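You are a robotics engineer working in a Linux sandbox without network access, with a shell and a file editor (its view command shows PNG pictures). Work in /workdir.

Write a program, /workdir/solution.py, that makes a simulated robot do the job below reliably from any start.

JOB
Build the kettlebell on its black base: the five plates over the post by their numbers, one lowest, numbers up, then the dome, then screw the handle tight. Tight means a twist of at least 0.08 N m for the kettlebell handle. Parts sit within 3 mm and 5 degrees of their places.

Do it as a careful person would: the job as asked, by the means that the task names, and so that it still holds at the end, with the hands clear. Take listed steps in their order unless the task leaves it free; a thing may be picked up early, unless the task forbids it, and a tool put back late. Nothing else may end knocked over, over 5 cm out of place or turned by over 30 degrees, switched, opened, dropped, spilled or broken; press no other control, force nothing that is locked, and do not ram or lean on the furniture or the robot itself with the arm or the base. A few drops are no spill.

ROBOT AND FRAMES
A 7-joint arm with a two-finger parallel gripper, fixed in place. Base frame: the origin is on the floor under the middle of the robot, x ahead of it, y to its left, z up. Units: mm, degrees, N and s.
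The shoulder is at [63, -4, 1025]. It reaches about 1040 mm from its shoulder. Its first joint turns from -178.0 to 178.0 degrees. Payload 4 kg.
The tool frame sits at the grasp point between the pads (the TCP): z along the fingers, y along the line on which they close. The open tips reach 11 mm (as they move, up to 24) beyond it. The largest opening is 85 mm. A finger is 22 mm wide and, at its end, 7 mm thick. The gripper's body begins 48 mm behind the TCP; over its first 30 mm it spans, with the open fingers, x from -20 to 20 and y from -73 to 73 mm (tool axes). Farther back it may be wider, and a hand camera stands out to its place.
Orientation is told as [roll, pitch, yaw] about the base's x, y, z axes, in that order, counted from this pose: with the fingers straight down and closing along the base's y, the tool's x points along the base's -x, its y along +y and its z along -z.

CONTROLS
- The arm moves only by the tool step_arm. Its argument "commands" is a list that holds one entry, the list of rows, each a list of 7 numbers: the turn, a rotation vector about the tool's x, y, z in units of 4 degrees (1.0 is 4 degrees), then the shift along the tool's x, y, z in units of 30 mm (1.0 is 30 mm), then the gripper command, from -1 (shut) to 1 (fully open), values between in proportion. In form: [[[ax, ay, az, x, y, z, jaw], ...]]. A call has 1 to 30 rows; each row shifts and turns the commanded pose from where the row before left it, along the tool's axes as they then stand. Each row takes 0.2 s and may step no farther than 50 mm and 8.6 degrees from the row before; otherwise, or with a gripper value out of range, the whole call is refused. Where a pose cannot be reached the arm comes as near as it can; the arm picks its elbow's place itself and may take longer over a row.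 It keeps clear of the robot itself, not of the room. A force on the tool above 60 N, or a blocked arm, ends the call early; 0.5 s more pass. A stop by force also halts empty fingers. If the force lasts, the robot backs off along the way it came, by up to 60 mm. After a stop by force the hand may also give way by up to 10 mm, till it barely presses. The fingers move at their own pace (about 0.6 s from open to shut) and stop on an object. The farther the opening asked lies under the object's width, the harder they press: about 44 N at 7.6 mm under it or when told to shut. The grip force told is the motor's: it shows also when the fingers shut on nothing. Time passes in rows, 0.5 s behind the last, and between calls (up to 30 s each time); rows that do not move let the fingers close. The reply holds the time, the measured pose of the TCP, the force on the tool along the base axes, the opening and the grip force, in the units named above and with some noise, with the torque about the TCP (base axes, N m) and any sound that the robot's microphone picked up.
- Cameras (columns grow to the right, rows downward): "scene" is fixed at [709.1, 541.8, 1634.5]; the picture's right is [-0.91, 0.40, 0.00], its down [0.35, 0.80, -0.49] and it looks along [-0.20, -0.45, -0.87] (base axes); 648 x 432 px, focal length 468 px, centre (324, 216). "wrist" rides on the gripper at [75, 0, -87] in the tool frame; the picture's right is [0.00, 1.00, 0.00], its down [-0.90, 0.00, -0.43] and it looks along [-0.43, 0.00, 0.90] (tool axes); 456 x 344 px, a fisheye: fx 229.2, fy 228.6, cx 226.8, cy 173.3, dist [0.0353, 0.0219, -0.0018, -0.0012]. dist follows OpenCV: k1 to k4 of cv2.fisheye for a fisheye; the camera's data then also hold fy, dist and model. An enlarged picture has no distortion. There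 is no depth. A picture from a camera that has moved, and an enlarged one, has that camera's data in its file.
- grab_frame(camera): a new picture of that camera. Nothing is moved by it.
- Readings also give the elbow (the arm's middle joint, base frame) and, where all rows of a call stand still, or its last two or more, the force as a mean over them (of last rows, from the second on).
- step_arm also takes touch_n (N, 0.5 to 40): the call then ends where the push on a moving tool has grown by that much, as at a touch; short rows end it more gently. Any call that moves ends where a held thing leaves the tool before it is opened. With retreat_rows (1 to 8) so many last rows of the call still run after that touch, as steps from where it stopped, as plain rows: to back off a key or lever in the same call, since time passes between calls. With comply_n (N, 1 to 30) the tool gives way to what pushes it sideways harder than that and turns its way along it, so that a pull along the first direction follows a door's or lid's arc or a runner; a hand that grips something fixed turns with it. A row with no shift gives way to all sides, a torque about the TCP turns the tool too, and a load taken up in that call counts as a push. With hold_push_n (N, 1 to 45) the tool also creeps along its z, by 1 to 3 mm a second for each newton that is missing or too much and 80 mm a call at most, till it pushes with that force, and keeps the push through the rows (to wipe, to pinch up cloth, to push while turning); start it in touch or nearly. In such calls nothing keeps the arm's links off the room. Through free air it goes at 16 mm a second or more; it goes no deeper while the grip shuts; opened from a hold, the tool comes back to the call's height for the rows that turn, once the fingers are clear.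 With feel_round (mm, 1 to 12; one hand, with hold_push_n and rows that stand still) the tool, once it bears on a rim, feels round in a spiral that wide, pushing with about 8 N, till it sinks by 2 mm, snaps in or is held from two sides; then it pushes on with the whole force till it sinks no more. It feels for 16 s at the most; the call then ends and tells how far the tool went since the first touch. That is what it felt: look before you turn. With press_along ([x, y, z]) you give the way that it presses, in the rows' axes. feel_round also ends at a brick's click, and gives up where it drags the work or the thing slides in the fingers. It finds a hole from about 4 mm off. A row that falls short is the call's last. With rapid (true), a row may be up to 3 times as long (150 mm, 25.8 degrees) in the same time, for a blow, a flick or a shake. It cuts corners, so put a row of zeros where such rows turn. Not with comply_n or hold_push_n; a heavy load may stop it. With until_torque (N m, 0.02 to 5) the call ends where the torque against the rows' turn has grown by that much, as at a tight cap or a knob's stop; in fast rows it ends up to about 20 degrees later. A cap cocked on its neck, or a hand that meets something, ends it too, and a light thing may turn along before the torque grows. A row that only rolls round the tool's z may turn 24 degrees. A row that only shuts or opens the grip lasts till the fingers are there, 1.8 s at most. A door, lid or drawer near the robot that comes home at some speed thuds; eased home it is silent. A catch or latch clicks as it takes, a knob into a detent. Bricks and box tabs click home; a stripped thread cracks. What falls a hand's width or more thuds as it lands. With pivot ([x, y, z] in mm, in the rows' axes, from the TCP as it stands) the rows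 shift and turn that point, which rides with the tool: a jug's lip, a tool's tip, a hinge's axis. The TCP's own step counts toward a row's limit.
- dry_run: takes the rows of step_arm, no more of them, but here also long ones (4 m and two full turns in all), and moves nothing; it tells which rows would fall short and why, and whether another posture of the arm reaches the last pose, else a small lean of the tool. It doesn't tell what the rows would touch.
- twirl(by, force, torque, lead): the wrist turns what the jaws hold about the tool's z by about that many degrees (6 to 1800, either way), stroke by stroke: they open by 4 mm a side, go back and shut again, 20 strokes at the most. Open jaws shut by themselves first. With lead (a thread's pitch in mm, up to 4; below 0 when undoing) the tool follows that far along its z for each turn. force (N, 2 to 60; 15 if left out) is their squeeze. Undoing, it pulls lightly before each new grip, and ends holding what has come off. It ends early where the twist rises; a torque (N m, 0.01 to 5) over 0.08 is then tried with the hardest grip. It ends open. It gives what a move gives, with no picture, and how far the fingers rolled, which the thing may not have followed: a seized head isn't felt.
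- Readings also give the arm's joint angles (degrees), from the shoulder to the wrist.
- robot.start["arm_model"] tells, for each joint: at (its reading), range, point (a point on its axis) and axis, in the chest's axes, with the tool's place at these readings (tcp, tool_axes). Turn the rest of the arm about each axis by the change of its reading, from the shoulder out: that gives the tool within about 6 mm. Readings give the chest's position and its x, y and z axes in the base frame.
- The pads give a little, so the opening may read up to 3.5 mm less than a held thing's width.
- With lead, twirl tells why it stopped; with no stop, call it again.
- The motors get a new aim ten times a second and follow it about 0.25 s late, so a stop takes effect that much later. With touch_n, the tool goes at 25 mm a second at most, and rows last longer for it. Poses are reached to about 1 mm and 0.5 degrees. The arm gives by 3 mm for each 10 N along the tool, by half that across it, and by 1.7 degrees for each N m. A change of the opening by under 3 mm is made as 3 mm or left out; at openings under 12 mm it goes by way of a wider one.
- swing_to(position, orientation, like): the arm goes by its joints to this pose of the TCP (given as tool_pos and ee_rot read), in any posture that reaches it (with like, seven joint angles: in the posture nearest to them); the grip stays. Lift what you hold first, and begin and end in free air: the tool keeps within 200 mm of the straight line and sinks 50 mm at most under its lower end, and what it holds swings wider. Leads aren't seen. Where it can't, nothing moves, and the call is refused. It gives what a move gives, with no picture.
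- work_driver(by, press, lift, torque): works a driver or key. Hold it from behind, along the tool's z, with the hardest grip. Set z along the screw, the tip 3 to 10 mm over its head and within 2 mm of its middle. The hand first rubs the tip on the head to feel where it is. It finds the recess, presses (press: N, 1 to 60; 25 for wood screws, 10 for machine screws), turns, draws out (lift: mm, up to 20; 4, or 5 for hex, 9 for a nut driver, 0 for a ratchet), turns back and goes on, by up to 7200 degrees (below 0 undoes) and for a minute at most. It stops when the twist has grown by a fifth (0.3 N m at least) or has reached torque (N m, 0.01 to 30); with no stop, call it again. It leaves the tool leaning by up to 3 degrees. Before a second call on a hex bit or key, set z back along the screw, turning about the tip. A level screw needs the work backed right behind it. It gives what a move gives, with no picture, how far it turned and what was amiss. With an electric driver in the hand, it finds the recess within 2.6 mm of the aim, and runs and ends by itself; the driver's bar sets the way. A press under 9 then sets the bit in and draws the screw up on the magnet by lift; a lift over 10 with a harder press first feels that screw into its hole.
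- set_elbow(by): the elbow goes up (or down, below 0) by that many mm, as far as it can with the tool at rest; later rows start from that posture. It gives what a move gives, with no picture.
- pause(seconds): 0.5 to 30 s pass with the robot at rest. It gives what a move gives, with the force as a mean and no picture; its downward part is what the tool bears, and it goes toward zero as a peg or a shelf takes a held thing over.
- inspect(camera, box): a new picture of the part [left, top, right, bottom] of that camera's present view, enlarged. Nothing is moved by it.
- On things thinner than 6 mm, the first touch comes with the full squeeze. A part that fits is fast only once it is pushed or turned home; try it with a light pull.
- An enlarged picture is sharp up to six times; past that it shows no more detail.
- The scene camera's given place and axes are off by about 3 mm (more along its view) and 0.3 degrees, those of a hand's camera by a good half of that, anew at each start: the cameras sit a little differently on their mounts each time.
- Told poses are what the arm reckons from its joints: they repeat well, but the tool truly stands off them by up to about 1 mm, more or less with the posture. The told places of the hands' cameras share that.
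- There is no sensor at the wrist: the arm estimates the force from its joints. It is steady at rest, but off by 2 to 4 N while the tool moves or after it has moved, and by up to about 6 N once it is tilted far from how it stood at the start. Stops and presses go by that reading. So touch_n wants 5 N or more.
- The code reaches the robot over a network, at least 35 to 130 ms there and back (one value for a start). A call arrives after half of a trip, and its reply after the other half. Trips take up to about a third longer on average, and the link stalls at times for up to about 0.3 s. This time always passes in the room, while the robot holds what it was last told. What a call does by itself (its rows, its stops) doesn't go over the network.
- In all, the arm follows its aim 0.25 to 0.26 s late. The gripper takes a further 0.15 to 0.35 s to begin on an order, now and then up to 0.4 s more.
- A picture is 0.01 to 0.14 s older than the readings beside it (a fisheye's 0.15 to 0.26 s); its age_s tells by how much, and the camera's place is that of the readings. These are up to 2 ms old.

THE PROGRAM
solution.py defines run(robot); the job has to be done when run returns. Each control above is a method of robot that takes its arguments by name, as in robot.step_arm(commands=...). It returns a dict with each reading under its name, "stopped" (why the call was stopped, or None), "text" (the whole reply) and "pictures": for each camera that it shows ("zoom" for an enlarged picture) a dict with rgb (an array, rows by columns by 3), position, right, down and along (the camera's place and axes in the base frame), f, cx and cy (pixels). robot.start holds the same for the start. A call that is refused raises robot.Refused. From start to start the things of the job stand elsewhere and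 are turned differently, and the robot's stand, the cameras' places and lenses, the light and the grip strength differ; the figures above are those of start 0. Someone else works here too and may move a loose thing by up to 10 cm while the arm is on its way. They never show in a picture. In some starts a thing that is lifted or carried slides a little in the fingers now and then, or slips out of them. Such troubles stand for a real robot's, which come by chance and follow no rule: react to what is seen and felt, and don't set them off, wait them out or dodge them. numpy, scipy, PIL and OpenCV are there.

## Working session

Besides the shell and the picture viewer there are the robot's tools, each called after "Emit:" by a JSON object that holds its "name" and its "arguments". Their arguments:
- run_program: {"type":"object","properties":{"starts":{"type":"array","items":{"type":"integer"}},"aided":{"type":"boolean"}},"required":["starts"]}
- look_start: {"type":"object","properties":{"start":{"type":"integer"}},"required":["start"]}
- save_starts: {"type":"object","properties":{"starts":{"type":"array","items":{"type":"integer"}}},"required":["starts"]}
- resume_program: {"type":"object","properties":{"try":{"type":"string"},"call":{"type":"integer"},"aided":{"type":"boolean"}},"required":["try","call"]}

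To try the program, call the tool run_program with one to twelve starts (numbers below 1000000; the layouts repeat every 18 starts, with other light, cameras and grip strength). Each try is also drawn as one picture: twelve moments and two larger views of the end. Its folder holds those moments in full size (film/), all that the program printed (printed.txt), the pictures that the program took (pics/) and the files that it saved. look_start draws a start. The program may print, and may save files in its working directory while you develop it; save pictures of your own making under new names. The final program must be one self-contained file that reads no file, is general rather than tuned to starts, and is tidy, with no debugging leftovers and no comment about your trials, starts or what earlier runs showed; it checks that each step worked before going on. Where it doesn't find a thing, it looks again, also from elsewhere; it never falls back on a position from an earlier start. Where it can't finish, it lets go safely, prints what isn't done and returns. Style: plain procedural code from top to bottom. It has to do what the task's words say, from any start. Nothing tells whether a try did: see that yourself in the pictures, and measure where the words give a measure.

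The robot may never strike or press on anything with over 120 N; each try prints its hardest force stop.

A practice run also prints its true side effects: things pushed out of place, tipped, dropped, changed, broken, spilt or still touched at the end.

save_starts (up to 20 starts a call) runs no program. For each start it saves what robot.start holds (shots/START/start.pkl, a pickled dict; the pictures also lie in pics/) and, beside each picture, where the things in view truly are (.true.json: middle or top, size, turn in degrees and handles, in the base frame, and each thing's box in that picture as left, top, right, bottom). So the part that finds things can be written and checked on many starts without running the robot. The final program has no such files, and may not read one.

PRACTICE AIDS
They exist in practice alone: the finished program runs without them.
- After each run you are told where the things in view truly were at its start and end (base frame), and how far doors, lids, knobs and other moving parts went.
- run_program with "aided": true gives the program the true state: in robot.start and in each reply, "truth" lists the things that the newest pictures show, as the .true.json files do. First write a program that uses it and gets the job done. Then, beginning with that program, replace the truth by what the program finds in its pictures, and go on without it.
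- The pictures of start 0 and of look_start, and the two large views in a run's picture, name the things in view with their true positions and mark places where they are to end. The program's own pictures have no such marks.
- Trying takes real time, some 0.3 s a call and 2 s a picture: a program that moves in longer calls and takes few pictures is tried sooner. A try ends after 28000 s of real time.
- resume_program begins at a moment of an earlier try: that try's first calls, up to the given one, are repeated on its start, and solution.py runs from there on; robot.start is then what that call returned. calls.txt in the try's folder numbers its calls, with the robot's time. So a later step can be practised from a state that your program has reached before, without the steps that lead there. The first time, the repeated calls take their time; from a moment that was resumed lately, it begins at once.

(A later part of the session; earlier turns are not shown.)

```bash
cd /workdir; sed -n 480,800p dev/act.py
```

```text
    arm.blocked.pop()
    inside = np.linalg.inv(hand_pose(arm)) @ pose
    inside[1, 3] = (np.linalg.inv(grip.pose) @ pose)[1, 3]
    arm.held = SimpleNamespace(name=name, width=arm.reading['width'], opening=grip.opening, use=grip.use,
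                               inside=inside, home=levelled(name, pose))
    del arm.known[name]
    draw_clear(arm)


def draw_clear(arm):
    """Slide the held part out from under the rim of the stack, and the dome from under the handle."""
    name, pose, post = arm.held.name, held_pose(arm), post_top(arm)
    points = place(pose, shape_of(name)[:, :3])
    room = (apart(points, post) - np.abs(shape_of(name)[:, 6]))[points[:, 2] < seat_height(len(arm.stacked)) - 6]
    away, lack = middle_of(name, pose) - post, PLATE_RADIUS[3] + 14 - room.min(initial=np.inf)
    if lack < 0 and name == 'dome' and 'handle' in arm.known:
        away = min((pose[:3, 3] - spine_of(arm.known['handle'])) * [1, 1, 0], key=np.linalg.norm)
        lack = 62 - np.linalg.norm(away)
    if lack > 2:
        note('draw clear', round(lack, 1))
        move(arm, shifted(hand_pose(arm), lack * unit(away * [1, 1, 0]) + 2 * Z), 4)


def held_pose(arm):
    return hand_pose(arm) @ arm.held.inside


def hand_for(arm, position, heading):
    """The hand's pose that holds the part level with its origin at a position."""
    axes = leaning_hand(position, heading, LOOKING_LEAN * (arm.held.name != 'handle'))[:3, :3]
    axes = rotation_between(axes @ arm.held.inside[:3, 2], Z) @ axes
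    return pose_of(position - axes @ arm.held.inside[:3, 3], axes)


def see_held(arm):
    """Measure how the held part sits in the hand; returns the picture."""
    name, pose = arm.held.name, held_pose(arm)
    cam = photograph(arm, around(middle_of(name, pose), 72 if name == 'handle' else 62))
    pose, share = best_fit([cam], name, pose, rise=4, lean=4)
    inside = np.linalg.inv(cam['tool'] @ pose_of(GRIP_POINT)) @ pose
    note('held', name, round(share, 2), np.round(inside[:3, 3] - arm.held.inside[:3, 3], 1),
         np.round(Rotation.from_matrix(inside[:3, :3] @ arm.held.inside[:3, :3].T).as_rotvec(degrees=True), 1))
    if share < 0.5:
        raise Mishap(f'cannot see how {name} sits in the hand')
    arm.held.inside = inside
    return cam


def hand_at(arm, pose):
    """The hand's pose that puts the held part at a pose."""
    return pose @ np.linalg.inv(arm.held.inside)


def rise(arm):
    """Go straight up, till the fingers and what they hold are clear of the post."""
    hand = hand_pose(arm)
    hanging = max(0, hand[2, 3] - lowest_point(arm.held.name, held_pose(arm)) - 12) if arm.held else 0
    if hand[2, 3] < TRAVEL + hanging:
        move(arm, within_reach(arm, at_height(hand, TRAVEL + hanging)), 20)


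def carry(arm, goal):
    """Bring the hand over a pose, with the held part as low as what stands along the way allows."""
    name, ends = arm.held.name, (hand_pose(arm), goal)
    path = np.linspace(*(middle_of(name, hand @ arm.held.inside) for hand in ends), 30)
    berth = 155 if name == 'handle' else 122
    tops = [highest_point(other, pose) for other, pose in arm.known.items()
            if apart(path, middle_of(other, pose)).min() < berth]
    hanging = max(hand[2, 3] - lowest_point(name, hand @ arm.held.inside) for hand in ends)
    height = max(ends[0][2, 3], max([COUNTER + LYING_HEIGHT, *tops]) + 16 + hanging)
    for hand in ends:
        move(arm, within_reach(arm, at_height(hand, height)), 25)


def set_down(arm, goal):
    """Lower the held part at a pose on the counter till it bears, and open the fingers."""
    name, hand = arm.held.name, hand_at(arm, goal)
    settle(arm, shifted(hand, 16 * Z), 20)
    short = lower(arm, hand[2, 3], 12) - hand[2, 3]
    note('set down', name, round(short, 1))
    if abs(short) > 6:
        arm.fallen[name] = middle_of(name, goal)
    if short < -12:
        lower(arm, COUNTER)
    move(arm, shifted(hand_pose(arm), 0.7 * Z))
    set_opening(arm, arm.held.opening + 12 * (name == 'handle'))
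    arm.known[name] = goal


def free_place(arm, name):
    """Of the places where the plates lay at first, a near and empty one that is well clear of the stack."""
    others = [middle_of(other, pose) for other, pose in arm.known.items() if other != name]

    def merit(point):
        room = apart(others, point).min()
        return (min(apart(point, post_top(arm)), 300) - 0.3 * abs(point[1] + 100)
                - max(0, apart(point, arm.shoulder) - 540) - 20 * max(0, 125 - room))

    return max((point + [x, y, 0] for point in arm.places for x in (20, 0) for y in (0, -30, 30)), key=merit)


def lay_out(arm):
    """Set the held part down in a free place, level and turned so that it is easy to take."""
    name, home, target = arm.held.name, arm.held.home, free_place(arm, arm.held.name)
    goals = []
    for swing in (0, 180) if name == 'handle' else (40, 140, 220, 320):
        goal = pose_of(home[:3, 3], turn(Z, azimuth(arm, target) + swing - bearing(home[:3, 0])) @ home[:3, :3])
        goals.append(shifted(goal, (target - middle_of(name, goal)) * [1, 1, 0]))
    goal = min(goals, key=lambda goal: awkwardness(arm, hand_at(arm, goal), arm.held.opening))
    carry(arm, hand_at(arm, goal))
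    set_down(arm, goal)
    rise(arm)


def tip_over(arm):
    """Roll a plate that is held number down past the upright, stand it on its rim and let it sink over."""
    name, target = arm.held.name, free_place(arm, arm.held.name)
    ends = [leaning_hand(target + 40 * (Z - direction(heading)), heading, 5 - TIPPING_LEAN)
            for heading in azimuth(arm, target) + np.array([90, -90])]
    end = max(ends, key=lambda hand: np.linalg.norm(place(hand, -150 * Z) - post_top(arm))
              - 20 * max(0, 20 - clearance(arm, hand, 43)))
    rise(arm)
    heading = heading_and_lean(end)[0]
    move(arm, leaning_hand([*end[:2, 3], TRAVEL], heading, TIPPING_LEAN), 25)
    move(arm, at_height(end, TRAVEL))
    goal = end @ arm.held.inside
    set_down(arm, shifted(goal, (COUNTER - lowest_point(name, goal)) * Z))
    del arm.known[name]
    arm.fallen[name] = target
    move(arm, shifted(hand_pose(arm), 100 * direction(heading) - 12 * Z), 8)
    move(arm, at_height(hand_pose(arm), TRAVEL + 60))
    unfold(arm)


def dome_is_upside_down(arm):
    """Lying on its boss, the dome shows its rim well above the counter, away from the stack."""
    pose = arm.known.get('dome')
    return (pose is not None and lowest_point('dome', pose) > COUNTER + 12
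            and apart(pose[:3, 3], post_top(arm)) > 60)


def turn_dome_over(arm):
    """Pinch the rim of the upturned dome, draw it to a free place and tip it over its far edge."""
    middle = at_height(view_part(arm, 'dome', 'stack')[0], COUNTER)[:3, 3]
    arm.fallen['dome'] = arm.known.pop('dome')[:3, 3]
    path = [(0, -46, 25, 50), (0, -21, 25, 50), (0, -5, 44, 50), (0.4, -10, 56, 35), (0.8, -20, 64, 22),
            (1, -25, 72, 5), (1, 55, 73, -24), (1, 80, 105, -24)]
    shift = free_place(arm, 'dome') - middle
    ways = [[pose_of(middle + share * shift + ahead * direction(way) + height * Z,
                     hand_axes(way + side, lean * direction(way))) for share, ahead, height, lean in path]
            for way, side in product(azimuth(arm, middle) + np.arange(-60, 61, 20), (90, -90))]
    hands = min(ways, key=lambda hands: sum(awkwardness(arm, shifted(hand, 8 * Z), 36) for hand in hands))
    arm.opening = 36
    move(arm, at_height(hands[0], TRAVEL))
    settle(arm, hands[0], 20)
    for hand, opening in zip(hands[1:], (36, 0, 0, 0, 0, 36, 36)):
        move(arm, within_reach(arm, hand), 5)
        set_opening(arm, opening)
        note('dome pinch', arm.reading['width'], arm.reading['force'])
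    arm.fallen['dome'] = middle + shift
    unfold(arm)
    survey(arm, ['dome'])
    if dome_is_upside_down(arm):
        raise Mishap('the dome still lies upside down')


# ---------------------------------------------------------------- plates and dome

def post_top(arm):
    return np.array([*arm.known['base'][:2, 3], COUNTER + POST_HEIGHT])


def from_post(arm, distance, height):
    """A point on the held part's side of the post, no farther from it than the part is."""
    away = (held_pose(arm)[:3, 3] - post_top(arm)) * [1, 1, 0]
    return post_top(arm) + height * Z + min(np.linalg.norm(away), distance) * unit(away)


def bring_beside_stack(arm):
    """Carry the held part to the stack's side; returns how far it has slid or tilted in the fingers (mm)."""
    side, outward = from_post(arm, 165, 0), azimuth(arm, post_top(arm))
    to_post = wrap(bearing(post_top(arm) - side) - outward)
    carry(arm, hand_for(arm, side, roomy_heading(arm, side, outward + to_post - np.clip(to_post, -55, 55))))
    before = arm.held.inside
    see_held(arm)
    change = np.linalg.inv(before) @ arm.held.inside
    note('slide', round(-change[2, 3], 1), round(tilt_of(change), 1))
    return max(-change[2, 3], 0.45 * tilt_of(change))


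def lift_over_post(arm):
    """See whether the stack still stands where it did, and lift the held part over the post."""
    (name, height), post = top_of_stack(arm), post_top(arm)
    try:
        seen = look_at(arm, name, height)[0][:3, 3]
        move_stack_to(arm, seen if apart(seen, post) > 6 else post)
        beside = from_post(arm, 85, 14)
    except Mishap:
        beside = from_post(arm, 400, 14)
    for point in (beside, post_top(arm) + 14 * Z):
        move(arm, hand_for(arm, point, azimuth(arm, post_top(arm))), 25)


def aim_at_post(arm):
    """Bring the held part's hole just over the post, by sighting the post through it."""
    lift_over_post(arm)
    heading, blind = azimuth(arm, post_top(arm)), 0
    for _ in range(7):
        settle(arm, hand_for(arm, post_top(arm) + 14 * Z, heading))
        cam = see_held(arm)
        tip = find_tip(cam, post_top(arm), (arm.held.name, held_pose(arm)))
        if tip is None:
            blind += 1
            if blind > 1:
                return False
            continue
        move_stack_to(arm, tip)
        note('aim', np.round(tip, 1), np.round(held_pose(arm)[:3, 3] - tip, 1), round(tilt_of(held_pose(arm)), 1))
        if apart(held_pose(arm)[:3, 3], tip) < 2 and tilt_of(held_pose(arm)) < 2.5:
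            settle(arm, hand_for(arm, tip + 5 * Z, heading))
            return True
    return False


def press_down(arm, count, **options):
    """Push gently straight down for so many rows."""
    send(arm, [np.zeros(6)] * count, hold_push_n=10, press_along=(-hand_pose(arm)[2, :3]).tolist(), **options)


def slide_down_post(arm):
    """Lower the held part along the post till it rests on the stack."""
    seat = seat_height(len(arm.stacked))
    for _ in range(4):
        lower(arm, hand_pose(arm)[2, 3] - held_pose(arm)[2, 3] + seat, step=3.5)
        gap = held_pose(arm)[2, 3] - seat
        note('down', round(gap, 1), arm.reading['force'])
        if -3.5 < gap < 11:
            return
        if gap < 0:
            break
        if gap + seat > COUNTER + POST_HEIGHT - 3:
            press_down(arm, 3, feel_round=4)
        else:
            press_down(arm, 5, comply_n=4)
    raise Mishap(f'{arm.held.name} did not go down the post')


def landed_on_post(arm, name):
    """Find a part that was lost; tells whether it sits in its place on the stack after all."""
    survey(arm, [name])
    pose, post = arm.known[name], post_top(arm)
    if abs(pose[2, 3] - seat_height(len(arm.stacked))) > 9 or tilt_of(pose) > 10:
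        return False
    arm.stacked.append(name)
    move_stack_to(arm, pose[:3, 3])
    try:
        check_stack(arm)
        return True
    except Mishap:
        arm.stacked.pop()
        move_stack_to(arm, post)
        arm.known[name] = pose
        return False


def stack_part(arm, name):
    """Put a plate or the dome over the post, taking it anew if it sits badly in the hand, and check the result."""
    if name in arm.stacked:
        arm.stacked.pop()
        arm.fallen[name] = arm.known.pop(name)[:3, 3]
    if name in arm.fallen:
        if name not in arm.known and landed_on_post(arm, name):
            return
    elif not arm.stack_seen:
        find_post(arm)
    if name == 'dome' and dome_is_upside_down(arm):
        turn_dome_over(arm)
    for allowed_slide in (2.3, 2.3, 2.3, 7, 7):
        pick_up(arm, name, 'stack')
        if arm.held.use == 'stack' and bring_beside_stack(arm) < allowed_slide:
            break
        (tip_over if arm.held.use == 'tip' else lay_out)(arm)
    else:
        raise Mishap(f'{name} cannot be taken the right way')
    if not aim_at_post(arm):
        arm.stack_seen = False
        find_stack(arm)
        if not aim_at_post(arm):
            raise Mishap('the post is not under the hole')
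    slide_down_post(arm)
    pose = held_pose(arm)
    move(arm, shifted(hand_pose(arm), Z))
    set_opening(arm, arm.held.opening)
    arm.stacked.append(name)
    arm.known[name] = pose
    check_stack(arm)
    arm.stack_seen = True


# ---------------------------------------------------------------- the handle

def upend_handle(arm):
    """Roll the handle, held as it lay, about its bar and stand it on its hub."""
    home, target = arm.held.home, free_place(arm, 'handle')
    heading = heading_and_lean(hand_pose(arm))[0]
    side = np.sign(np.cross(direction(heading), -home[:3, 2])[2])
    goals = [pose_of(target, turn(Z, bearing(home[:3, 0]) + azimuth(arm, target) + side * swing - heading))
             for swing in (35, 50, 20)]
    goal = max(goals, key=lambda goal: min(clearance(arm, shifted(hand_at(arm, goal), 30 * Z), 44), 30))
    note('upend', side, [round(clearance(arm, shifted(hand_at(arm, g), 30 * Z), 44)) for g in goals])
    move(arm, shifted(hand_pose(arm), 70 * Z), 20)
    move(arm, shifted(hand_at(arm, goal), 24 * Z), 20)
    see_held(arm)
    set_down(arm, goal)
    hand = hand_pose(arm)
    move(arm, shifted(hand, -45 * unit(hand[:3, 2] * [1, 1, 0])), 15)
    unfold(arm)


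def stand_handle_ready(arm):
    """Get the handle to stand on its hub in a free place, where it can be taken from straight above."""
```

```bash
cd /workdir; sed -n 800,1061p dev/act.py; sed -n 1,110p dev/see.py
```

```text
    """Get the handle to stand on its hub in a free place, where it can be taken from straight above."""
    if 'handle' not in arm.known:
        survey(arm, ['handle'])
    for _ in range(4):
        pose = arm.known['handle']
        in_place = lies_level('handle', pose) and apart(middle_of('handle', pose), free_place(arm, 'handle')) < 70
        if in_place and tilt_of(pose) < 45:
            return
        pick_up(arm, 'handle', 'upend' if in_place else 'shift')
        (upend_handle if arm.held.use == 'upend' and tilt_of(arm.held.home) > 45 else lay_out)(arm)
    raise Mishap('the handle cannot be stood up')


def twist(arm, angle, per_row=6.0, **options):
    """Turn the hand clockwise about its axis, following the thread down; tells whether the torque stopped it."""
    count = int(np.ceil(abs(angle) / per_row))
    return send(arm, [[0, 0, angle / count, 0, 0, PITCH * angle / count / 360]] * count, **options)


def swing_left(arm):
    """How much farther the hand may turn clockwise."""
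    return wrap(heading_and_lean(hand_pose(arm))[0] - azimuth(arm, post_top(arm))) - STROKE_END


def hold_handle_over_post(arm):
    """Take the upright handle, hold it just over the post and see that neither has moved."""
    stand_handle_ready(arm)
    find_post(arm)
    pick_up(arm, 'handle', 'screw')
    if tilt_of(arm.held.home) > 45 or arm.held.use != 'screw':
        raise Mishap('the handle does not stand ready')
    post = post_top(arm)
    heading = azimuth(arm, post) + STROKE_END + FIRST_STROKE
    carry(arm, hand_for(arm, from_post(arm, 165, 0), heading))
    for point in (from_post(arm, 120, 22), post + 22 * Z):
        move(arm, within_reach(arm, hand_for(arm, point, heading)), 25)
    settle(arm, hand_for(arm, post + 14 * Z, heading))
    cam, planned = photograph(arm, around(post + 40 * Z, 70)), held_pose(arm)
    pose, share = best_fit([cam], 'handle', planned, rise=0.5, lean=0.3)
    dome, seen = best_fit([dict(cam, tube=spine_of(pose))], 'dome', arm.known['dome'], rise=0.5)
    note('over post', round(share, 2), np.round(pose[:3, 3] - planned[:3, 3], 1), round(seen, 2), np.round(dome[:2, 3] - post[:2], 1))
    if seen < 0.5 or apart(dome[:3, 3], post) > 4:
        arm.stack_seen = False
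        raise Mishap('the stack is not under the handle')
    if share < 0.55 or apart(pose[:3, 3], planned[:3, 3]) > 6:
        raise Mishap('the handle has slid in the fingers')


def thread_holds(arm):
    """Pull lightly at the handle; tells whether it stayed on the post."""
    before = hand_pose(arm)[2, 3]
    send(arm, [[0, 0, 0, 0, 0, -3]] * 5 + [np.zeros(6)] * 2, touch_n=30)
    note('pull', round(hand_pose(arm)[2, 3] - before, 1), arm.reading['force'])
    if hand_pose(arm)[2, 3] > before + 4 and arm.reading['force'][2] > -11:
        return False
    send(arm, [[0, 0, 0, 0, 0, 3]] * 3, touch_n=30)
    return True


def start_thread(arm):
    """Set the handle on the post, feeling for the hole if need be, and turn it till the thread holds it."""
    hold_handle_over_post(arm)
    above, post = hand_pose(arm), post_top(arm)
    for feel in (False, True):
        landed = lower(arm, above[2, 3] - 14 - THREAD_LEAD_IN, 5)
        note('on post', np.round(held_pose(arm)[:3, 3] - post, 1), arm.reading['force'])
        if landed == -np.inf:
            arm.stack_seen = False
            raise Mishap('the handle missed the post')
        if feel and held_pose(arm)[2, 3] > post[2] - 3:
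            press_down(arm, 3, feel_round=5)
            note('felt', np.round(held_pose(arm)[:3, 3] - post, 1), arm.reading['force'])
        twist(arm, swing_left(arm), hold_push_n=8, until_torque=0.6)
        note('first stroke', round(swing_left(arm)), np.round(held_pose(arm)[:3, 3] - post, 1), arm.reading['force'])
        if thread_holds(arm):
            return let_go_of_bar(arm)
        move(arm, at_height(hand_pose(arm), above[2, 3]), 10)
        settle(arm, above)
    raise Mishap('the thread did not catch')


def let_go_of_bar(arm):
    """Open the fingers, note how the handle on the post is turned, and rise above it."""
    hand = hand_pose(arm)
    arm.known['handle'] = pose_of(post_top(arm) - (THREAD_LEAD_IN + 4) * Z, turn(Z, heading_and_lean(hand)[0]))
    set_opening(arm, 50)
    move(arm, within_reach(arm, at_height(hand, ABOVE_HANDLE)), 20)


def see_handle_on_post(arm):
    """From the side, find how the handle stands on the post; returns the gap between it and the dome."""
    post, last = post_top(arm), arm.known['handle']
    outward = azimuth(arm, post)
    heading = max((outward - 90, outward + 90), key=lambda h: abs((direction(h) - direction(outward)) @ last[:3, 1]))
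    view = post - 110 * direction(outward) + 35 * direction(heading)
    move(arm, within_reach(arm, at_height(hand_pose(arm), ABOVE_HANDLE)))
    move(arm, leaning_hand([*view[:2], ABOVE_HANDLE], heading, 0))
    cam = photograph(arm, around(middle_of('handle', last), 85))
    for yaws in ([0], range(-90, 90, 12)):
        fits = [best_fit([cam], 'handle', last @ pose_of(np.zeros(3), turn(Z, yaw)), rise=5) for yaw in yaws]
        pose, share = max(fits, key=lambda found: found[1])
        sight, off = middle_of('handle', pose) - cam['position'], post - pose[:3, 3]
        pose = shifted(pose, sight * (off[:2] @ sight[:2]) / (sight[:2] @ sight[:2]))
        note('on the post', round(share, 2), np.round(off, 1), np.round(pose[:3, 3] - [*post[:2], seat_height(6)], 1),
             round(wrap(bearing(pose[:3, 0]) - bearing(last[:3, 0])), 1))
        if share > 0.55 and np.linalg.norm(off[:2]) < 8 and apart(pose[:3, 3], post) < 3.5:
            arm.known['handle'] = pose_of([*post[:2], pose[2, 3]], pose[:3, :3])
            return pose[2, 3] - seat_height(6)
    find_stack(arm)
    arm.known['handle'] = pose_of([*post_top(arm)[:2], last[2, 3]], last[:3, :3])
    raise Mishap('the handle is not seen on the post')


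def grip_bar(arm):
    """Grip the handle on the post from the heading that leaves the longest stroke."""
    straighten(arm)
    post, pose = post_top(arm), arm.known['handle']
    start = azimuth(arm, post) + STROKE_END + 85
    axes = hand_axes(start + (bearing(pose[:3, 0]) - start) % 180, np.zeros(3))
    grip = pose_of(place(pose, (BAR_HEIGHT - BAR_DEPTH) * Z), axes)
    move(arm, within_reach(arm, at_height(grip, ABOVE_HANDLE)))
    settle(arm, at_height(grip, ABOVE_HANDLE - 8))
    if move(arm, grip, 5, touch_n=15):
        raise Mishap('the fingers did not get down beside the bar')
    set_opening(arm, 0)
    if abs(arm.reading['width'] - BAR_WIDTH) > 3:
        raise Mishap('the grip on the bar failed')


def standing_torque(arm):
    """The torque about the vertical, as a mean of a few readings at rest."""
    readings = [arm.robot.pause(seconds=0.5)['torque'][2] for _ in range(4)]
    note('torque', readings)
    return np.mean(readings)


def turn_home(arm):
    """Turn on a little from a stop and open the fingers; returns the torque that the handle was bearing."""
    twist(arm, 12, 1.5)
    loaded = standing_torque(arm)
    set_opening(arm, 50)
    return loaded - standing_torque(arm)


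def tighten(arm):
    """Screw the handle down, stroke by stroke, till it bears a firm twist and is seen to sit on the dome."""
    see_handle_on_post(arm)
    for _ in range(12):
        grip_bar(arm)
        stopped = twist(arm, swing_left(arm), until_torque=0.3)
        note('stroke', stopped, round(swing_left(arm), 1), arm.reading['force'], arm.reading['torque'], arm.reading['width'])
        tight = stopped and turn_home(arm) > TIGHT_TORQUE
        let_go_of_bar(arm)
        if tight and see_handle_on_post(arm) < 3.5:
            return
    raise Mishap('the handle does not get tight')


# ---------------------------------------------------------------- the job

def set_up(robot):
    """What the program keeps in mind.

    known: the poses of the parts as last seen; stacked: the parts on the base; fallen: where parts were lost;
    places: where the plates lay; far_side: how far out the hand may stand without nearing the furniture;
    blocked: grips that failed; offset: the camera's error on its mount.
    """
    start = robot.start
    lens = start['pictures']['wrist']
    eye = pose_of(lens['position'], np.c_[lens['right'], lens['down'], lens['along']])
    shoulder = np.array(start['chest position']) + [start['arm_model']['point'][0][0], 0, 0]
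    return SimpleNamespace(robot=robot, reading=start, lens=lens, mount=np.linalg.inv(tool_pose(start)) @ eye,
                           offset=np.zeros(3), shoulder=shoulder, opening=85, held=None, known={}, stacked=[],
                           places=[], far_side=np.inf, blocked=[], fallen={}, stack_seen=False)


def find_parts(arm):
    """Look the counter over; what is missed now is sought again when its turn comes."""
    unfold(arm)
    try:
        survey(arm, [*PLATE_RADIUS, 'base', 'dome', 'handle'])
    except Mishap as trouble:
        print(trouble)
    arm.places = [arm.known[name][:3, 3].copy() for name in PLATE_RADIUS if name in arm.known]
    if not arm.places:
        raise Mishap('no plate is to be seen')
    arm.far_side = max(middle_of(name, pose)[0] + (112 if name == 'base' else 52) for name, pose in arm.known.items())
    arm.stack_seen = 'base' in arm.known


def fetch_stack(arm):
    """Lift the base a little by its post and bring it near enough for an upright hand."""
    post, outward = post_top(arm), azimuth(arm, post_top(arm))
    shift = (FARTHEST_POST - 20 - apart(post, arm.shoulder)) * direction(outward)
    grip = corner_grip(post - 12 * Z, outward, LOOKING_LEAN)
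    arm.opening = 30
    settle(arm, shifted(grip, 20 * Z))
    if move(arm, grip, 5, touch_n=12):
        raise Mishap('the fingers did not get down beside the post')
    set_opening(arm, 0)
    if arm.reading['width'] < 8:
        raise Mishap('the grip on the post failed')
    for step in (10 * Z, 10 * Z + shift, shift):
        move(arm, shifted(grip, step), 6)
    note('fetch', arm.reading['width'], arm.reading['force'])
    set_opening(arm, 40)
    rise(arm)
    move_stack_to(arm, post + shift)


def find_post(arm):
    """Make sure where the post stands, and that it is within reach."""
    if not arm.stack_seen:
        find_stack(arm)
    arm.stack_seen = False
    check_stack(arm)
    if apart(post_top(arm), arm.shoulder) > FARTHEST_POST:
        fetch_stack(arm)
        check_stack(arm)
    arm.stack_seen = True


def draw_back(arm):
    """After a mishap: set down what is held, free the fingers and rise clear."""
    try:
        if arm.held:
            lay_out(arm)
    except Mishap:
        if arm.held:
            arm.fallen[arm.held.name] = held_pose(arm)[:3, 3]
            lower(arm, COUNTER)
    set_opening(arm, max(arm.opening, min(arm.reading['width'] + 12, 85)))
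    rise(arm)
    straighten(arm)


def attempt(arm, task, step, *arguments):
    """Try a step till it works, a few times at most, drawing back after each mishap."""
    for _ in range(TRIES):
        try:
            step(arm, *arguments)
            return True
        except (Mishap, arm.robot.Refused) as trouble:
            print(f'{task}: {trouble}')
        for _ in range(3):
            try:
                draw_back(arm)
                break
            except (Mishap, arm.robot.Refused) as trouble:
                print(f'drawing back: {trouble}')
    return False


def run(robot):
    arm = set_up(robot)
    steps = [('find the parts', find_parts), ('calibrate the camera', calibrate, 1), ('find the post', find_post),
             *((f'stack plate {number}', stack_part, number) for number in PLATE_RADIUS),
             ('put on the dome', stack_part, 'dome'), ('start the handle on its thread', start_thread),
             ('screw the handle tight', tighten), ('move the hand clear', unfold)]
    while steps and attempt(arm, *steps[0]):
        steps.pop(0)
    print('Not done: ' + ', '.join(step[0] for step in steps) if steps else 'The kettlebell is built.')
"""Build the kettlebell: plates 1 to 5 over the post, then the dome, then the handle, screwed tight.

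Units are mm, degrees and N. A pose is a 4 x 4 matrix. A part's origin is the middle of its underside
(for the handle: of its hub's face), its z runs along the hole, and its x through the windows or along the bar.
"""
from collections import namedtuple
from functools import lru_cache
from itertools import product
from types import SimpleNamespace

import cv2
import numpy as np
from scipy.ndimage import median_filter
from scipy.spatial.transform import Rotation

X, Y, Z = np.eye(3)

# The parts
PLATE_RADIUS = {1: 51.6, 2: 54.7, 3: 55.7, 4: 53.7, 5: 49.6}
PLATE_HUE = {1: 0, 2: 33, 3: 53, 4: 126, 5: 211}
PLATE_HEIGHT, HUB_WIDTH, WINDOW_WALL = 10.0, 34.0, 37.5
BASE_HEIGHT, POST_HEIGHT, PITCH, THREAD_LEAD_IN = 22.0, 113.0, 2.0, 7.0
DOME_HEIGHT, DOME_SHOULDER, BOSS_WIDTH = 26.0, 12.0, 40.5
BAR_HEIGHT, BAR_WIDTH, TUBE_RADIUS = 92.5, 20.5, 10.6
LYING_TILT, LYING_HUB_HEIGHT, LYING_HEIGHT = 97.8, 23.1, 44.0
HANDLE_LINE = [(22, 26.2), (28, 29), (35.5, 33.8), (41, 41.2), (44.8, 50), (49.2, 71.2), (46.8, 80), (41.5, 87),
               (35, 91), (27, BAR_HEIGHT), (0, BAR_HEIGHT)]
DIGIT_STROKES = {
    1: [(-7, 24.5), (0.5, 20), (0.5, 42), (-7, 42), (7, 42)],
    2: [(-6.5, 25), (-4, 21), (0, 20), (4, 21.5), (6, 25.5), (4, 30), (-4, 36.5), (-6.5, 42), (7, 42)],
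    3: [(-6.5, 24.5), (-4, 21), (0, 20), (4, 21), (5.5, 25), (3.5, 29), (-2, 30.5), (4, 32), (6, 36.5), (4, 40.5),
        (0, 42), (-4.5, 41), (-7, 37)],
    4: [(4, 42.5), (4, 20), (2, 20.5), (-8.5, 37), (8, 37)],
    5: [(6, 20), (-5, 20), (-5.5, 30.5), (0, 28.5), (4.5, 30), (6.5, 35), (4.5, 40), (0, 42), (-4.5, 41), (-7, 37.5)],
}

# The hand, in the tool's axes from the grip point, and the arm's reach from the shoulder to the wrist
GRIP_POINT = np.array([0.0, 0.0, 23.0])
FINGER_WIDTH, FINGER_THICKNESS = 22.0, 7.0
FINGERS_DOWN = np.diag([-1.0, 1.0, -1.0])
WRIST = np.array([0.0, 0.0, -332.5])
BODY_BALLS = np.array([(0, 0, -113, 42), (-45, 0, -125, 22), (80, 0, -124, 28), (0, 0, -180, 46), (0, 0, -255, 46),
                       (*WRIST, 52)])
NEAREST, REACH, FARTHEST_POST = 250.0, 728.0, 682.0

# The counter: the areas that are searched, the places to look from and the heights that clear the work
COUNTER = 760.0
AREAS = [((340, 20), (860, 500)), ((340, -400), (860, 80))]
VIEWPOINTS = [(400, 50, COUNTER + 350), (330, -170, COUNTER + 350), (330, 260, COUNTER + 350)]
TRAVEL = COUNTER + POST_HEIGHT + 27
ABOVE_HANDLE = COUNTER + POST_HEIGHT + BAR_HEIGHT + 14

# The way of working; at LOOKING_LEAN the camera looks straight down through the hole of a held part
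LOOKING_LEAN, TIPPING_LEAN, HANDLE_ROLL, BAR_DEPTH = 32.0, 55.0, 8.0, 21.0
STROKE_END, FIRST_STROKE, TIGHT_TORQUE = -110.0, 265.0, 0.25
UNREACHABLE, TRIES = 5000, 9

Grip = namedtuple('Grip', 'pose width opening use')


class Mishap(Exception):
    """A step did not come out as planned."""


# ---------------------------------------------------------------- geometry

def wrap(angle):
    return (angle + 180) % 360 - 180


def unit(v):
    return v / (np.linalg.norm(v, axis=-1, keepdims=True) + 1e-12)


def apart(a, b):
    """The level distance between points."""
    return np.linalg.norm(np.asarray(a)[..., :2] - np.asarray(b)[..., :2], axis=-1)


def direction(angle):
    return np.array([np.cos(np.radians(angle)), np.sin(np.radians(angle)), 0.0])


def bearing(v):
    return float(np.degrees(np.arctan2(v[1], v[0])))


def turn(axis, angle):
    return Rotation.from_rotvec(np.radians(angle) * np.asarray(axis, float)).as_matrix()


def pose_of(position, axes=np.eye(3)):
    pose = np.eye(4)
    pose[:3, :3], pose[:3, 3] = axes, position
    return pose


def place(pose, points):
    return np.asarray(points, float) @ pose[:3, :3].T + pose[:3, 3]


def shifted(pose, shift):
    return pose_of(pose[:3, 3] + shift, pose[:3, :3])


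def at_height(pose, height):
    return pose_of([pose[0, 3], pose[1, 3], height], pose[:3, :3])


def tilt_of(pose):
```

```bash
cd /workdir; ls runs | grep ^048; ls runs/048_start166; cat runs/048_start166/printed.txt | tail -50; echo ------; tail -60 runs/048_start166/moves.txt | cut -c1-260
```

```text
048_start163
048_start166
048_start168
048_start171
048_start174
048_start176
c001.pkl
c002.pkl
c003.pkl
c004.pkl
c005.pkl
c006.pkl
c007.pkl
c008.pkl
c009.pkl
c010.pkl
c011.pkl
c012.pkl
c013.pkl
c014.pkl
c015.pkl
c016.pkl
c017.pkl
c018.pkl
c019.pkl
c020.pkl
c021.pkl
c022.pkl
c023.pkl
c024.pkl
c025.pkl
c026.pkl
c027.pkl
c028.pkl
c029.pkl
c030.pkl
c031.pkl
c032.pkl
c033.pkl
c034.pkl
c035.pkl
c036.pkl
c037.pkl
c038.pkl
c039.pkl
c040.pkl
c041.pkl
c042.pkl
c043.pkl
c044.pkl
c045.pkl
c046.pkl
c047.pkl
c048.pkl
c049.pkl
c050.pkl
c051.pkl
c052.pkl
c053.pkl
c054.pkl
c055.pkl
c056.pkl
c057.pkl
c058.pkl
c059.pkl
c060.pkl
c061.pkl
c062.pkl
c063.pkl
c064.pkl
c065.pkl
c066.pkl
c067.pkl
c068.pkl
c069.pkl
c070.pkl
c071.pkl
c072.pkl
c073.pkl
c074.pkl
c075.pkl
c076.pkl
c077.pkl
c078.pkl
c079.pkl
c080.pkl
c081.pkl
c082.pkl
c083.pkl
c084.pkl
c085.pkl
c086.pkl
c087.pkl
c088.pkl
c089.pkl
c090.pkl
c091.pkl
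c092.pkl
c093.pkl
c094.pkl
c095.pkl
c096.pkl
c097.pkl
c098.pkl
c099.pkl
c100.pkl
c101.pkl
c102.pkl
c103.pkl
c104.pkl
c105.pkl
c106.pkl
calls.txt
film
film.png
moves.txt
notes.txt
pics
printed.txt
solution.py
stack plate 2: dropped
stack plate 4: dropped
put on the dome: dropped
put on the dome: the arm fell short of a pose
drawing back: stopped in row 8: the arm was blocked (hand on something outside); the commanded pose is now the measured one
put on the dome: the arm fell short of a pose
drawing back: stopped in row 8: the arm was blocked (hand on something outside); the commanded pose is now the measured one
put on the dome: the arm fell short of a pose
drawing back: stopped in row 8: the arm was blocked (hand on something outside); the commanded pose is now the measured one
put on the dome: the arm fell short of a pose
drawing back: stopped in row 8: the arm was blocked (hand on something outside); the commanded pose is now the measured one
put on the dome: the arm fell short of a pose
drawing back: the arm fell short of a pose
put on the dome: the arm fell short of a pose
Not done: put on the dome, start the handle on its thread, screw the handle tight, move the hand clear
------
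406.0 step_arm 2 {} [787.1, 36.7, 968.2] [-1.6, 31.9, -174.7] F [0.7, -2.5, -0.8] T [0.2, -0.24, -0.18] w 66.8 0.1 [6.8, 40.4, 10.7, 71.4, -18.0, 38.0, 16.3] None  []
407.0 step_arm 2 {} [787.1, 36.7, 968.2] [-1.6, 31.9, -174.7] F [0.9, -2.6, -0.8] T [0.2, -0.21, -0.17] w 66.8 0.0 [6.8, 40.4, 10.7, 71.4, -18.0, 38.0, 16.3] None  []
410.1 step_arm 13 {} [386.7, 49.3, 1128.9] [0.1, 32.1, -179.7] F [0.9, -2.4, -0.6] T [0.42, 0.03, -0.24] w 66.8 0.0 [25.4, -20.2, 5.4, 115.4, 14.9, 55.0, -24.9] None  []
419.0 step_arm 16 {} [865.4, -28.3, 918.2] [-0.3, 31.9, 178.6] F [-1.2, -1.1, -1.5] T [0.04, -0.51, -0.19] w 48.8 0.1 [2.7, 54.3, 13.2, 52.8, -16.9, 42.4, 10.1] None  []
422.6 step_arm 13 {} [826.0, -64.6, 916.4] [-50.1, 0.1, 127.9] F [-0.1, -2.2, 1.0] T [0.05, -0.18, -0.14] w 35.5 0.0 [-24.4, 55.0, -9.5, 64.9, -52.4, 43.9, 2.8] None  []
424.8 step_arm 8 {} [825.5, -66.6, 799.4] [-50.1, 0.1, 127.9] F [-1.2, -1.9, -0.6] T [0.38, -0.16, -0.09] w 35.5 0.1 [-27.2, 65.8, -15.1, 66.4, -56.6, 35.5, 15.9] None  []
425.7 step_arm 2 {} [826.4, -65.7, 799.6] [-49.6, 0.1, 128.4] F [0.6, -3.3, -1.0] T [0.26, -0.29, 0.07] w 35.5 0.1 [-26.6, 65.8, -14.2, 65.6, -55.8, 36.4, 14.7] None  []
427.7 step_arm 7 {} [838.7, -63.0, 798.9] [-50.7, 1.1, 124.5] F [-18.3, -8.4, 2.3] T [0.05, -1.41, -2.15] w 35.5 0.1 [-26.6, 66.0, -16.8, 67.5, -59.2, 30.1, 17.0] None  []
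429.1 step_arm 2 {} [839.1, -62.8, 799.1] [-50.9, 1.0, 124.4] F [-16.5, -8.4, 2.3] T [0.03, -1.21, -1.99] w 47.5 0.0 [-26.7, 66.0, -17.0, 67.6, -59.4, 29.9, 17.2] None  []
431.7 step_arm 8 {} [832.6, -50.2, 859.5] [-49.5, -4.2, 124.6] F [-1.3, 0.7, -3.6] T [0.27, -0.56, -0.38] w 47.5 0.0 [-23.7, 60.0, -11.2, 65.5, -54.5, 39.3, 2.1] stopped in row 8: the arm was blocked (hand on something outside); the commanded pose is now the m
433.1 step_arm 2 {} [833.5, -50.3, 862.1] [-49.4, -4.2, 125.1] F [0.6, -2.6, 0.7] T [0.32, 0.11, -0.2] w 59.5 0.0 [-23.5, 60.0, -10.7, 64.7, -54.0, 40.2, 1.4] None  ['stops so far: 1']
434.6 step_arm 5 {} [833.2, -50.2, 915.2] [-49.4, -4.2, 125.1] F [-0.5, -1.7, -1.9] T [0.36, -0.47, -0.38] w 59.5 0.0 [-22.4, 55.6, -8.4, 63.0, -51.6, 44.5, -4.7] None  ['stops so far: 1']
435.6 step_arm 2 {} [833.3, -49.8, 944.2] [-49.4, -4.3, 125.1] F [0.5, -1.3, -1.4] T [0.24, -0.28, -0.24] w 59.5 0.0 [-21.8, 53.5, -7.3, 61.6, -50.4, 47.0, -8.1] None  ['stops so far: 1']
439.1 step_arm 15 {} [387.6, 49.0, 1129.6] [0.5, 32.0, -179.7] F [1.9, -2.1, -0.6] T [0.42, 0.12, 0.07] w 59.5 0.0 [-10.0, -20.6, -15.7, 114.5, -2.3, 53.5, -5.3] None  ['stops so far: 1']
448.7 step_arm 16 {} [864.2, -23.9, 919.3] [-0.5, 32.0, 178.8] F [1.3, -1.5, 1.4] T [0.1, 0.29, -0.25] w 48.8 0.0 [-7.4, 54.8, -13.7, 52.5, 14.9, 41.9, -6.7] None  ['stops so far: 1']
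453.1 step_arm 13 {} [826.3, -66.0, 915.4] [-50.0, 0.2, 127.8] F [1.5, -1.5, 0.6] T [0.13, 0.0, -0.34] w 35.5 0.1 [-36.2, 60.2, -37.7, 64.2, -18.0, 34.9, -16.2] None  ['stops so far: 1']
455.3 step_arm 8 {} [826.6, -66.8, 798.8] [-50.0, 0.2, 128.3] F [-0.4, -1.3, 0.3] T [0.16, -0.12, -0.22] w 35.5 0.1 [-37.2, 71.8, -39.9, 65.2, -17.6, 26.9, -7.1] None  ['stops so far: 1']
456.2 step_arm 2 {} [826.4, -66.4, 800.8] [-49.9, -0.4, 128.3] F [0.6, -2.4, 0.5] T [0.4, 0.03, -0.2] w 35.5 0.0 [-37.1, 71.6, -39.8, 64.8, -17.7, 27.6, -7.5] None  ['stops so far: 1']
457.2 step_arm 2 {} [826.3, -66.4, 799.7] [-50.0, 0.1, 127.8] F [1.2, -1.9, -0.3] T [0.31, 0.05, -0.25] w 35.5 0.1 [-37.3, 71.5, -39.9, 65.8, -17.8, 26.1, -7.3] None  ['stops so far: 1']
459.1 step_arm 7 {} [839.5, -61.1, 798.6] [-51.2, 0.9, 124.3] F [-19.0, -6.8, 2.0] T [0.27, -1.2, -2.02] w 35.5 0.1 [-36.4, 71.9, -40.6, 67.2, -19.1, 20.5, -7.8] None  ['stops so far: 1']
460.5 step_arm 2 {} [839.3, -61.0, 798.7] [-51.4, 0.9, 124.5] F [-19.1, -7.7, 2.7] T [0.25, -1.19, -1.98] w 47.5 0.1 [-36.6, 72.1, -40.9, 67.2, -19.1, 20.5, -7.4] None  ['stops so far: 1']
463.1 step_arm 8 {} [835.4, -48.5, 875.5] [-51.4, -3.8, 124.1] F [-1.1, -0.7, -2.2] T [0.27, -0.46, -0.11] w 47.5 0.1 [-35.5, 64.3, -38.9, 66.2, -20.2, 28.7, -17.0] stopped in row 8: the arm was blocked (hand on something outside); the commanded pose is now th
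464.5 step_arm 2 {} [836.2, -50.1, 877.7] [-51.0, -3.5, 124.6] F [-1.0, -1.9, 1.0] T [0.17, -0.13, -0.37] w 59.5 0.1 [-35.1, 64.1, -38.3, 65.2, -19.8, 30.0, -17.3] None  ['stops so far: 2']
465.8 step_arm 4 {} [835.9, -49.8, 914.5] [-51.0, -3.5, 124.7] F [1.6, -0.6, 0.0] T [-0.23, 0.0, -0.28] w 59.5 0.1 [-34.5, 60.7, -37.1, 64.0, -20.1, 33.4, -20.1] None  ['stops so far: 2']
466.8 step_arm 2 {} [836.1, -49.7, 944.7] [-51.0, -3.5, 124.6] F [-1.1, -1.1, 1.4] T [-0.02, -0.09, -0.37] w 59.5 0.0 [-33.9, 58.1, -36.1, 62.6, -20.2, 36.2, -22.4] None  ['stops so far: 2']
471.6 step_arm 15 {} [387.4, 49.2, 1128.4] [0.2, 32.0, -179.9] F [0.7, -1.3, 0.4] T [0.18, -0.03, -0.29] w 59.5 0.0 [-17.7, -21.4, -19.8, 114.6, -6.8, 53.7, -0.3] None  ['stops so far: 2']
480.9 step_arm 16 {} [865.5, -24.6, 919.4] [0.0, 31.8, 179.1] F [1.6, -3.4, 0.0] T [0.16, 0.2, -0.14] w 48.8 0.1 [-9.1, 55.8, -18.8, 51.5, 21.3, 43.3, -9.7] None  ['stops so far: 2']
485.2 step_arm 13 {} [826.4, -67.0, 915.5] [-50.0, -0.1, 128.0] F [-0.4, -2.2, -0.7] T [0.04, -0.11, -0.23] w 35.5 0.2 [-38.3, 62.2, -43.6, 63.5, -8.9, 34.9, -21.8] None  ['stops so far: 2']
487.4 step_arm 8 {} [826.9, -65.4, 799.0] [-50.0, -0.1, 128.0] F [-0.8, -0.8, 1.1] T [0.06, -0.05, 0.02] w 35.5 0.1 [-38.7, 73.3, -44.6, 65.2, -8.3, 26.0, -13.7] None  ['stops so far: 2']
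488.3 step_arm 2 {} [826.2, -65.8, 800.1] [-50.0, 0.4, 128.0] F [1.7, -2.2, -1.1] T [0.35, -0.18, -0.02] w 35.5 0.1 [-38.9, 73.0, -44.7, 65.8, -8.2, 25.4, -13.4] None  ['stops so far: 2']
490.3 step_arm 7 {} [840.0, -61.4, 800.2] [-51.4, 1.1, 124.2] F [-19.6, -8.8, 0.6] T [0.33, -1.52, -2.13] w 35.5 0.0 [-37.9, 73.2, -44.7, 67.4, -9.5, 19.4, -14.6] None  ['stops so far: 2']
491.6 step_arm 2 {} [839.9, -61.0, 800.7] [-51.6, 0.9, 124.2] F [-19.7, -7.0, 3.7] T [0.08, -1.32, -2.25] w 47.5 0.0 [-38.0, 73.4, -44.9, 67.3, -9.6, 19.5, -14.5] None  ['stops so far: 2']
494.3 step_arm 8 {} [835.9, -47.9, 871.0] [-51.4, -4.3, 124.3] F [-1.1, -2.2, 0.2] T [0.17, -0.23, -0.27] w 47.5 0.0 [-36.8, 66.2, -42.8, 65.5, -13.2, 28.6, -21.5] stopped in row 8: the arm was blocked (hand on something outside); the commanded pose is now the
495.6 step_arm 2 {} [835.7, -48.4, 871.5] [-51.0, -4.1, 124.6] F [-1.2, -1.7, 0.0] T [0.25, -0.24, -0.19] w 59.5 0.0 [-36.5, 66.0, -42.4, 65.0, -12.9, 29.3, -21.7] None  ['stops so far: 3']
497.2 step_arm 5 {} [835.5, -48.2, 914.5] [-51.0, -4.1, 124.7] F [1.2, -0.8, -1.9] T [0.14, 0.05, -0.28] w 59.5 0.0 [-35.9, 62.0, -41.4, 63.7, -13.5, 33.1, -24.5] None  ['stops so far: 3']
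498.1 step_arm 2 {} [835.2, -48.3, 943.9] [-51.0, -4.2, 124.8] F [-1.4, -1.3, 0.1] T [0.27, -0.17, -0.27] w 59.5 0.0 [-35.5, 59.5, -40.7, 62.2, -13.9, 36.1, -26.5] None  ['stops so far: 3']
503.2 step_arm 15 {} [389.0, 49.7, 1130.2] [0.3, 32.0, -180.0] F [-0.9, -1.0, -0.8] T [0.2, -0.29, -0.24] w 59.5 0.1 [-16.6, -21.1, -19.5, 114.2, -5.8, 53.8, -1.5] None  ['stops so far: 3']
512.7 step_arm 16 {} [866.0, -24.0, 918.2] [-0.2, 31.8, 178.7] F [0.0, 0.1, 0.0] T [-0.05, -0.24, -0.24] w 48.8 0.0 [-9.0, 55.8, -18.5, 51.7, 21.0, 43.0, -10.1] None  ['stops so far: 3']
517.1 step_arm 13 {} [826.1, -66.0, 915.4] [-50.2, -0.1, 128.1] F [0.4, -1.9, -0.8] T [0.21, -0.16, 0.04] w 35.5 0.0 [-37.8, 61.7, -42.2, 63.7, -11.5, 34.9, -20.0] None  ['stops so far: 3']
519.2 step_arm 8 {} [825.7, -66.5, 799.4] [-50.2, -0.1, 128.1] F [-0.5, -0.2, 0.3] T [0.02, -0.22, -0.34] w 35.5 0.1 [-38.6, 72.9, -43.6, 65.5, -11.0, 26.1, -11.6] None  ['stops so far: 3']
520.3 step_arm 2 {} [825.9, -65.5, 800.1] [-49.7, 0.4, 128.1] F [1.8, -2.8, -0.8] T [0.22, -0.02, 0.05] w 35.5 0.1 [-38.2, 72.3, -43.0, 65.8, -10.9, 25.8, -11.9] None  ['stops so far: 3']
522.2 step_arm 7 {} [839.2, -60.9, 800.1] [-51.1, 1.2, 124.5] F [-21.3, -5.4, 2.5] T [-0.13, -1.56, -2.38] w 35.5 0.1 [-37.3, 72.6, -43.3, 67.2, -12.1, 20.0, -12.8] None  ['stops so far: 3']
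523.6 step_arm 2 {} [839.7, -60.7, 800.5] [-51.2, 1.0, 124.2] F [-19.7, -5.0, 0.8] T [0.01, -1.68, -2.24] w 47.5 0.0 [-37.3, 72.6, -43.3, 67.3, -12.2, 19.7, -12.9] None  ['stops so far: 3']
526.2 step_arm 8 {} [835.4, -49.7, 873.9] [-51.4, -4.3, 123.8] F [-0.9, -1.3, -0.9] T [0.34, -0.31, 0.0] w 47.5 0.0 [-36.8, 65.7, -42.6, 65.9, -13.3, 28.2, -22.0] stopped in row 8: the arm was blocked (hand on something outside); the commanded pose is now the 
527.8 step_arm 2 {} [835.9, -50.4, 876.0] [-50.9, -3.9, 124.4] F [-1.1, -1.6, -0.8] T [0.31, -0.41, -0.17] w 59.5 0.0 [-36.5, 65.5, -42.2, 64.9, -13.0, 29.5, -22.0] None  ['stops so far: 4']
529.1 step_arm 4 {} [835.8, -50.6, 915.2] [-50.9, -3.9, 124.4] F [-1.2, -3.2, 0.3] T [0.36, -0.05, -0.19] w 59.5 0.0 [-36.0, 61.8, -41.2, 63.8, -13.5, 32.9, -24.6] None  ['stops so far: 4']
530.2 step_arm 2 {} [836.0, -50.7, 944.2] [-50.9, -3.9, 124.4] F [0.3, -2.2, 0.2] T [0.16, 0.11, -0.1] w 59.5 0.1 [-35.5, 59.3, -40.4, 62.4, -13.9, 35.7, -26.6] None  ['stops so far: 4']
535.3 step_arm 15 {} [387.5, 49.4, 1128.8] [0.0, 32.3, 180.0] F [1.5, -0.9, -0.7] T [0.29, -0.08, -0.24] w 59.5 0.2 [-15.6, -21.4, -18.4, 114.9, -5.9, 53.2, -1.4] None  ['stops so far: 4']
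544.7 step_arm 16 {} [865.2, -26.0, 917.4] [0.0, 31.6, 178.7] F [0.3, -1.4, 0.4] T [0.13, 0.07, -0.29] w 48.8 0.1 [-8.7, 55.7, -17.5, 51.7, 20.1, 43.1, -9.6] None  ['stops so far: 4']
548.9 step_arm 13 {} [826.9, -66.9, 913.7] [-50.0, 0.1, 128.2] F [-0.5, 0.9, -0.4] T [-0.08, -0.22, -0.48] w 35.5 0.0 [-37.9, 62.1, -42.7, 63.4, -10.4, 34.9, -20.5] None  ['stops so far: 4']
551.9 step_arm 8 {} [826.1, -66.4, 800.9] [-50.0, 0.1, 128.2] F [0.9, -0.9, -0.7] T [0.16, -0.22, -0.15] w 35.5 0.0 [-38.6, 72.8, -43.9, 65.4, -9.9, 26.2, -12.4] None  ['stops so far: 4']
552.9 step_arm 2 {} [826.0, -66.3, 799.8] [-50.0, 0.1, 128.2] F [0.1, -0.6, 0.0] T [0.17, -0.21, -0.09] w 35.5 0.1 [-38.7, 72.9, -43.9, 65.4, -9.9, 26.2, -12.3] None  ['stops so far: 4']
555.0 step_arm 8 {} [840.2, -61.5, 799.7] [-51.4, 0.6, 123.9] F [-21.2, -7.0, 1.4] T [0.01, -1.43, -2.4] w 35.5 0.1 [-37.6, 73.0, -43.9, 67.1, -11.4, 19.7, -13.8] None  ['stops so far: 4']
556.4 step_arm 2 {} [839.8, -61.5, 799.6] [-51.3, 0.5, 124.0] F [-21.0, -6.5, 2.1] T [0.1, -1.43, -2.36] w 47.5 0.0 [-37.5, 72.9, -43.7, 67.0, -11.4, 20.0, -13.9] None  ['stops so far: 4']
558.5 step_arm 8 {} [837.6, -49.9, 889.7] [-51.4, -2.6, 124.3] F [-20.6, -1.5, -12.2] T [1.29, -1.24, -2.57] w 47.5 0.1 [-36.2, 63.9, -41.6, 65.6, -14.1, 28.9, -21.3] None  ['stops so far: 4']
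559.7 step_arm 2 {} [837.9, -50.0, 890.1] [-51.4, -2.5, 124.2] F [-21.3, -0.7, -12.4] T [1.22, -1.21, -2.57] w 59.5 0.2 [-36.2, 63.8, -41.6, 65.8, -14.1, 28.6, -21.3] None  ['stops so far: 4']
561.0 step_arm 4 {} [839.0, -51.0, 924.4] [-51.9, -1.8, 124.0] F [-22.5, -0.3, -13.5] T [1.58, -1.49, -2.76] w 59.5 0.0 [-36.5, 61.1, -42.5, 65.2, -12.2, 30.3, -24.5] None  ['stops so far: 4']
562.0 step_arm 2 {} [838.8, -50.6, 938.9] [-51.7, -2.3, 123.9] F [-22.6, -1.5, -12.9] T [1.55, -1.41, -2.73] w 59.5 0.1 [-36.1, 59.8, -41.9, 64.2, -12.6, 32.1, -26.0] None  ['stops so far: 4']
566.8 step_arm 15 {} [391.3, 29.1, 1145.7] [3.2, 31.8, -174.4] F [0.7, -2.0, -1.6] T [0.38, 0.0, -0.17] w 59.5 0.0 [-25.0, -21.7, -19.5, 111.7, -11.2, 57.2, 12.9] None  ['stops so far: 4']
568.1 step_arm 2 {} [391.4, 29.1, 1145.8] [3.1, 31.8, -174.4] F [0.7, -2.2, -1.7] T [0.4, -0.01, -0.17] w 71.5 0.0 [-25.0, -21.7, -19.5, 111.6, -11.2, 57.2, 12.9] None  ['stops so far: 4']
```

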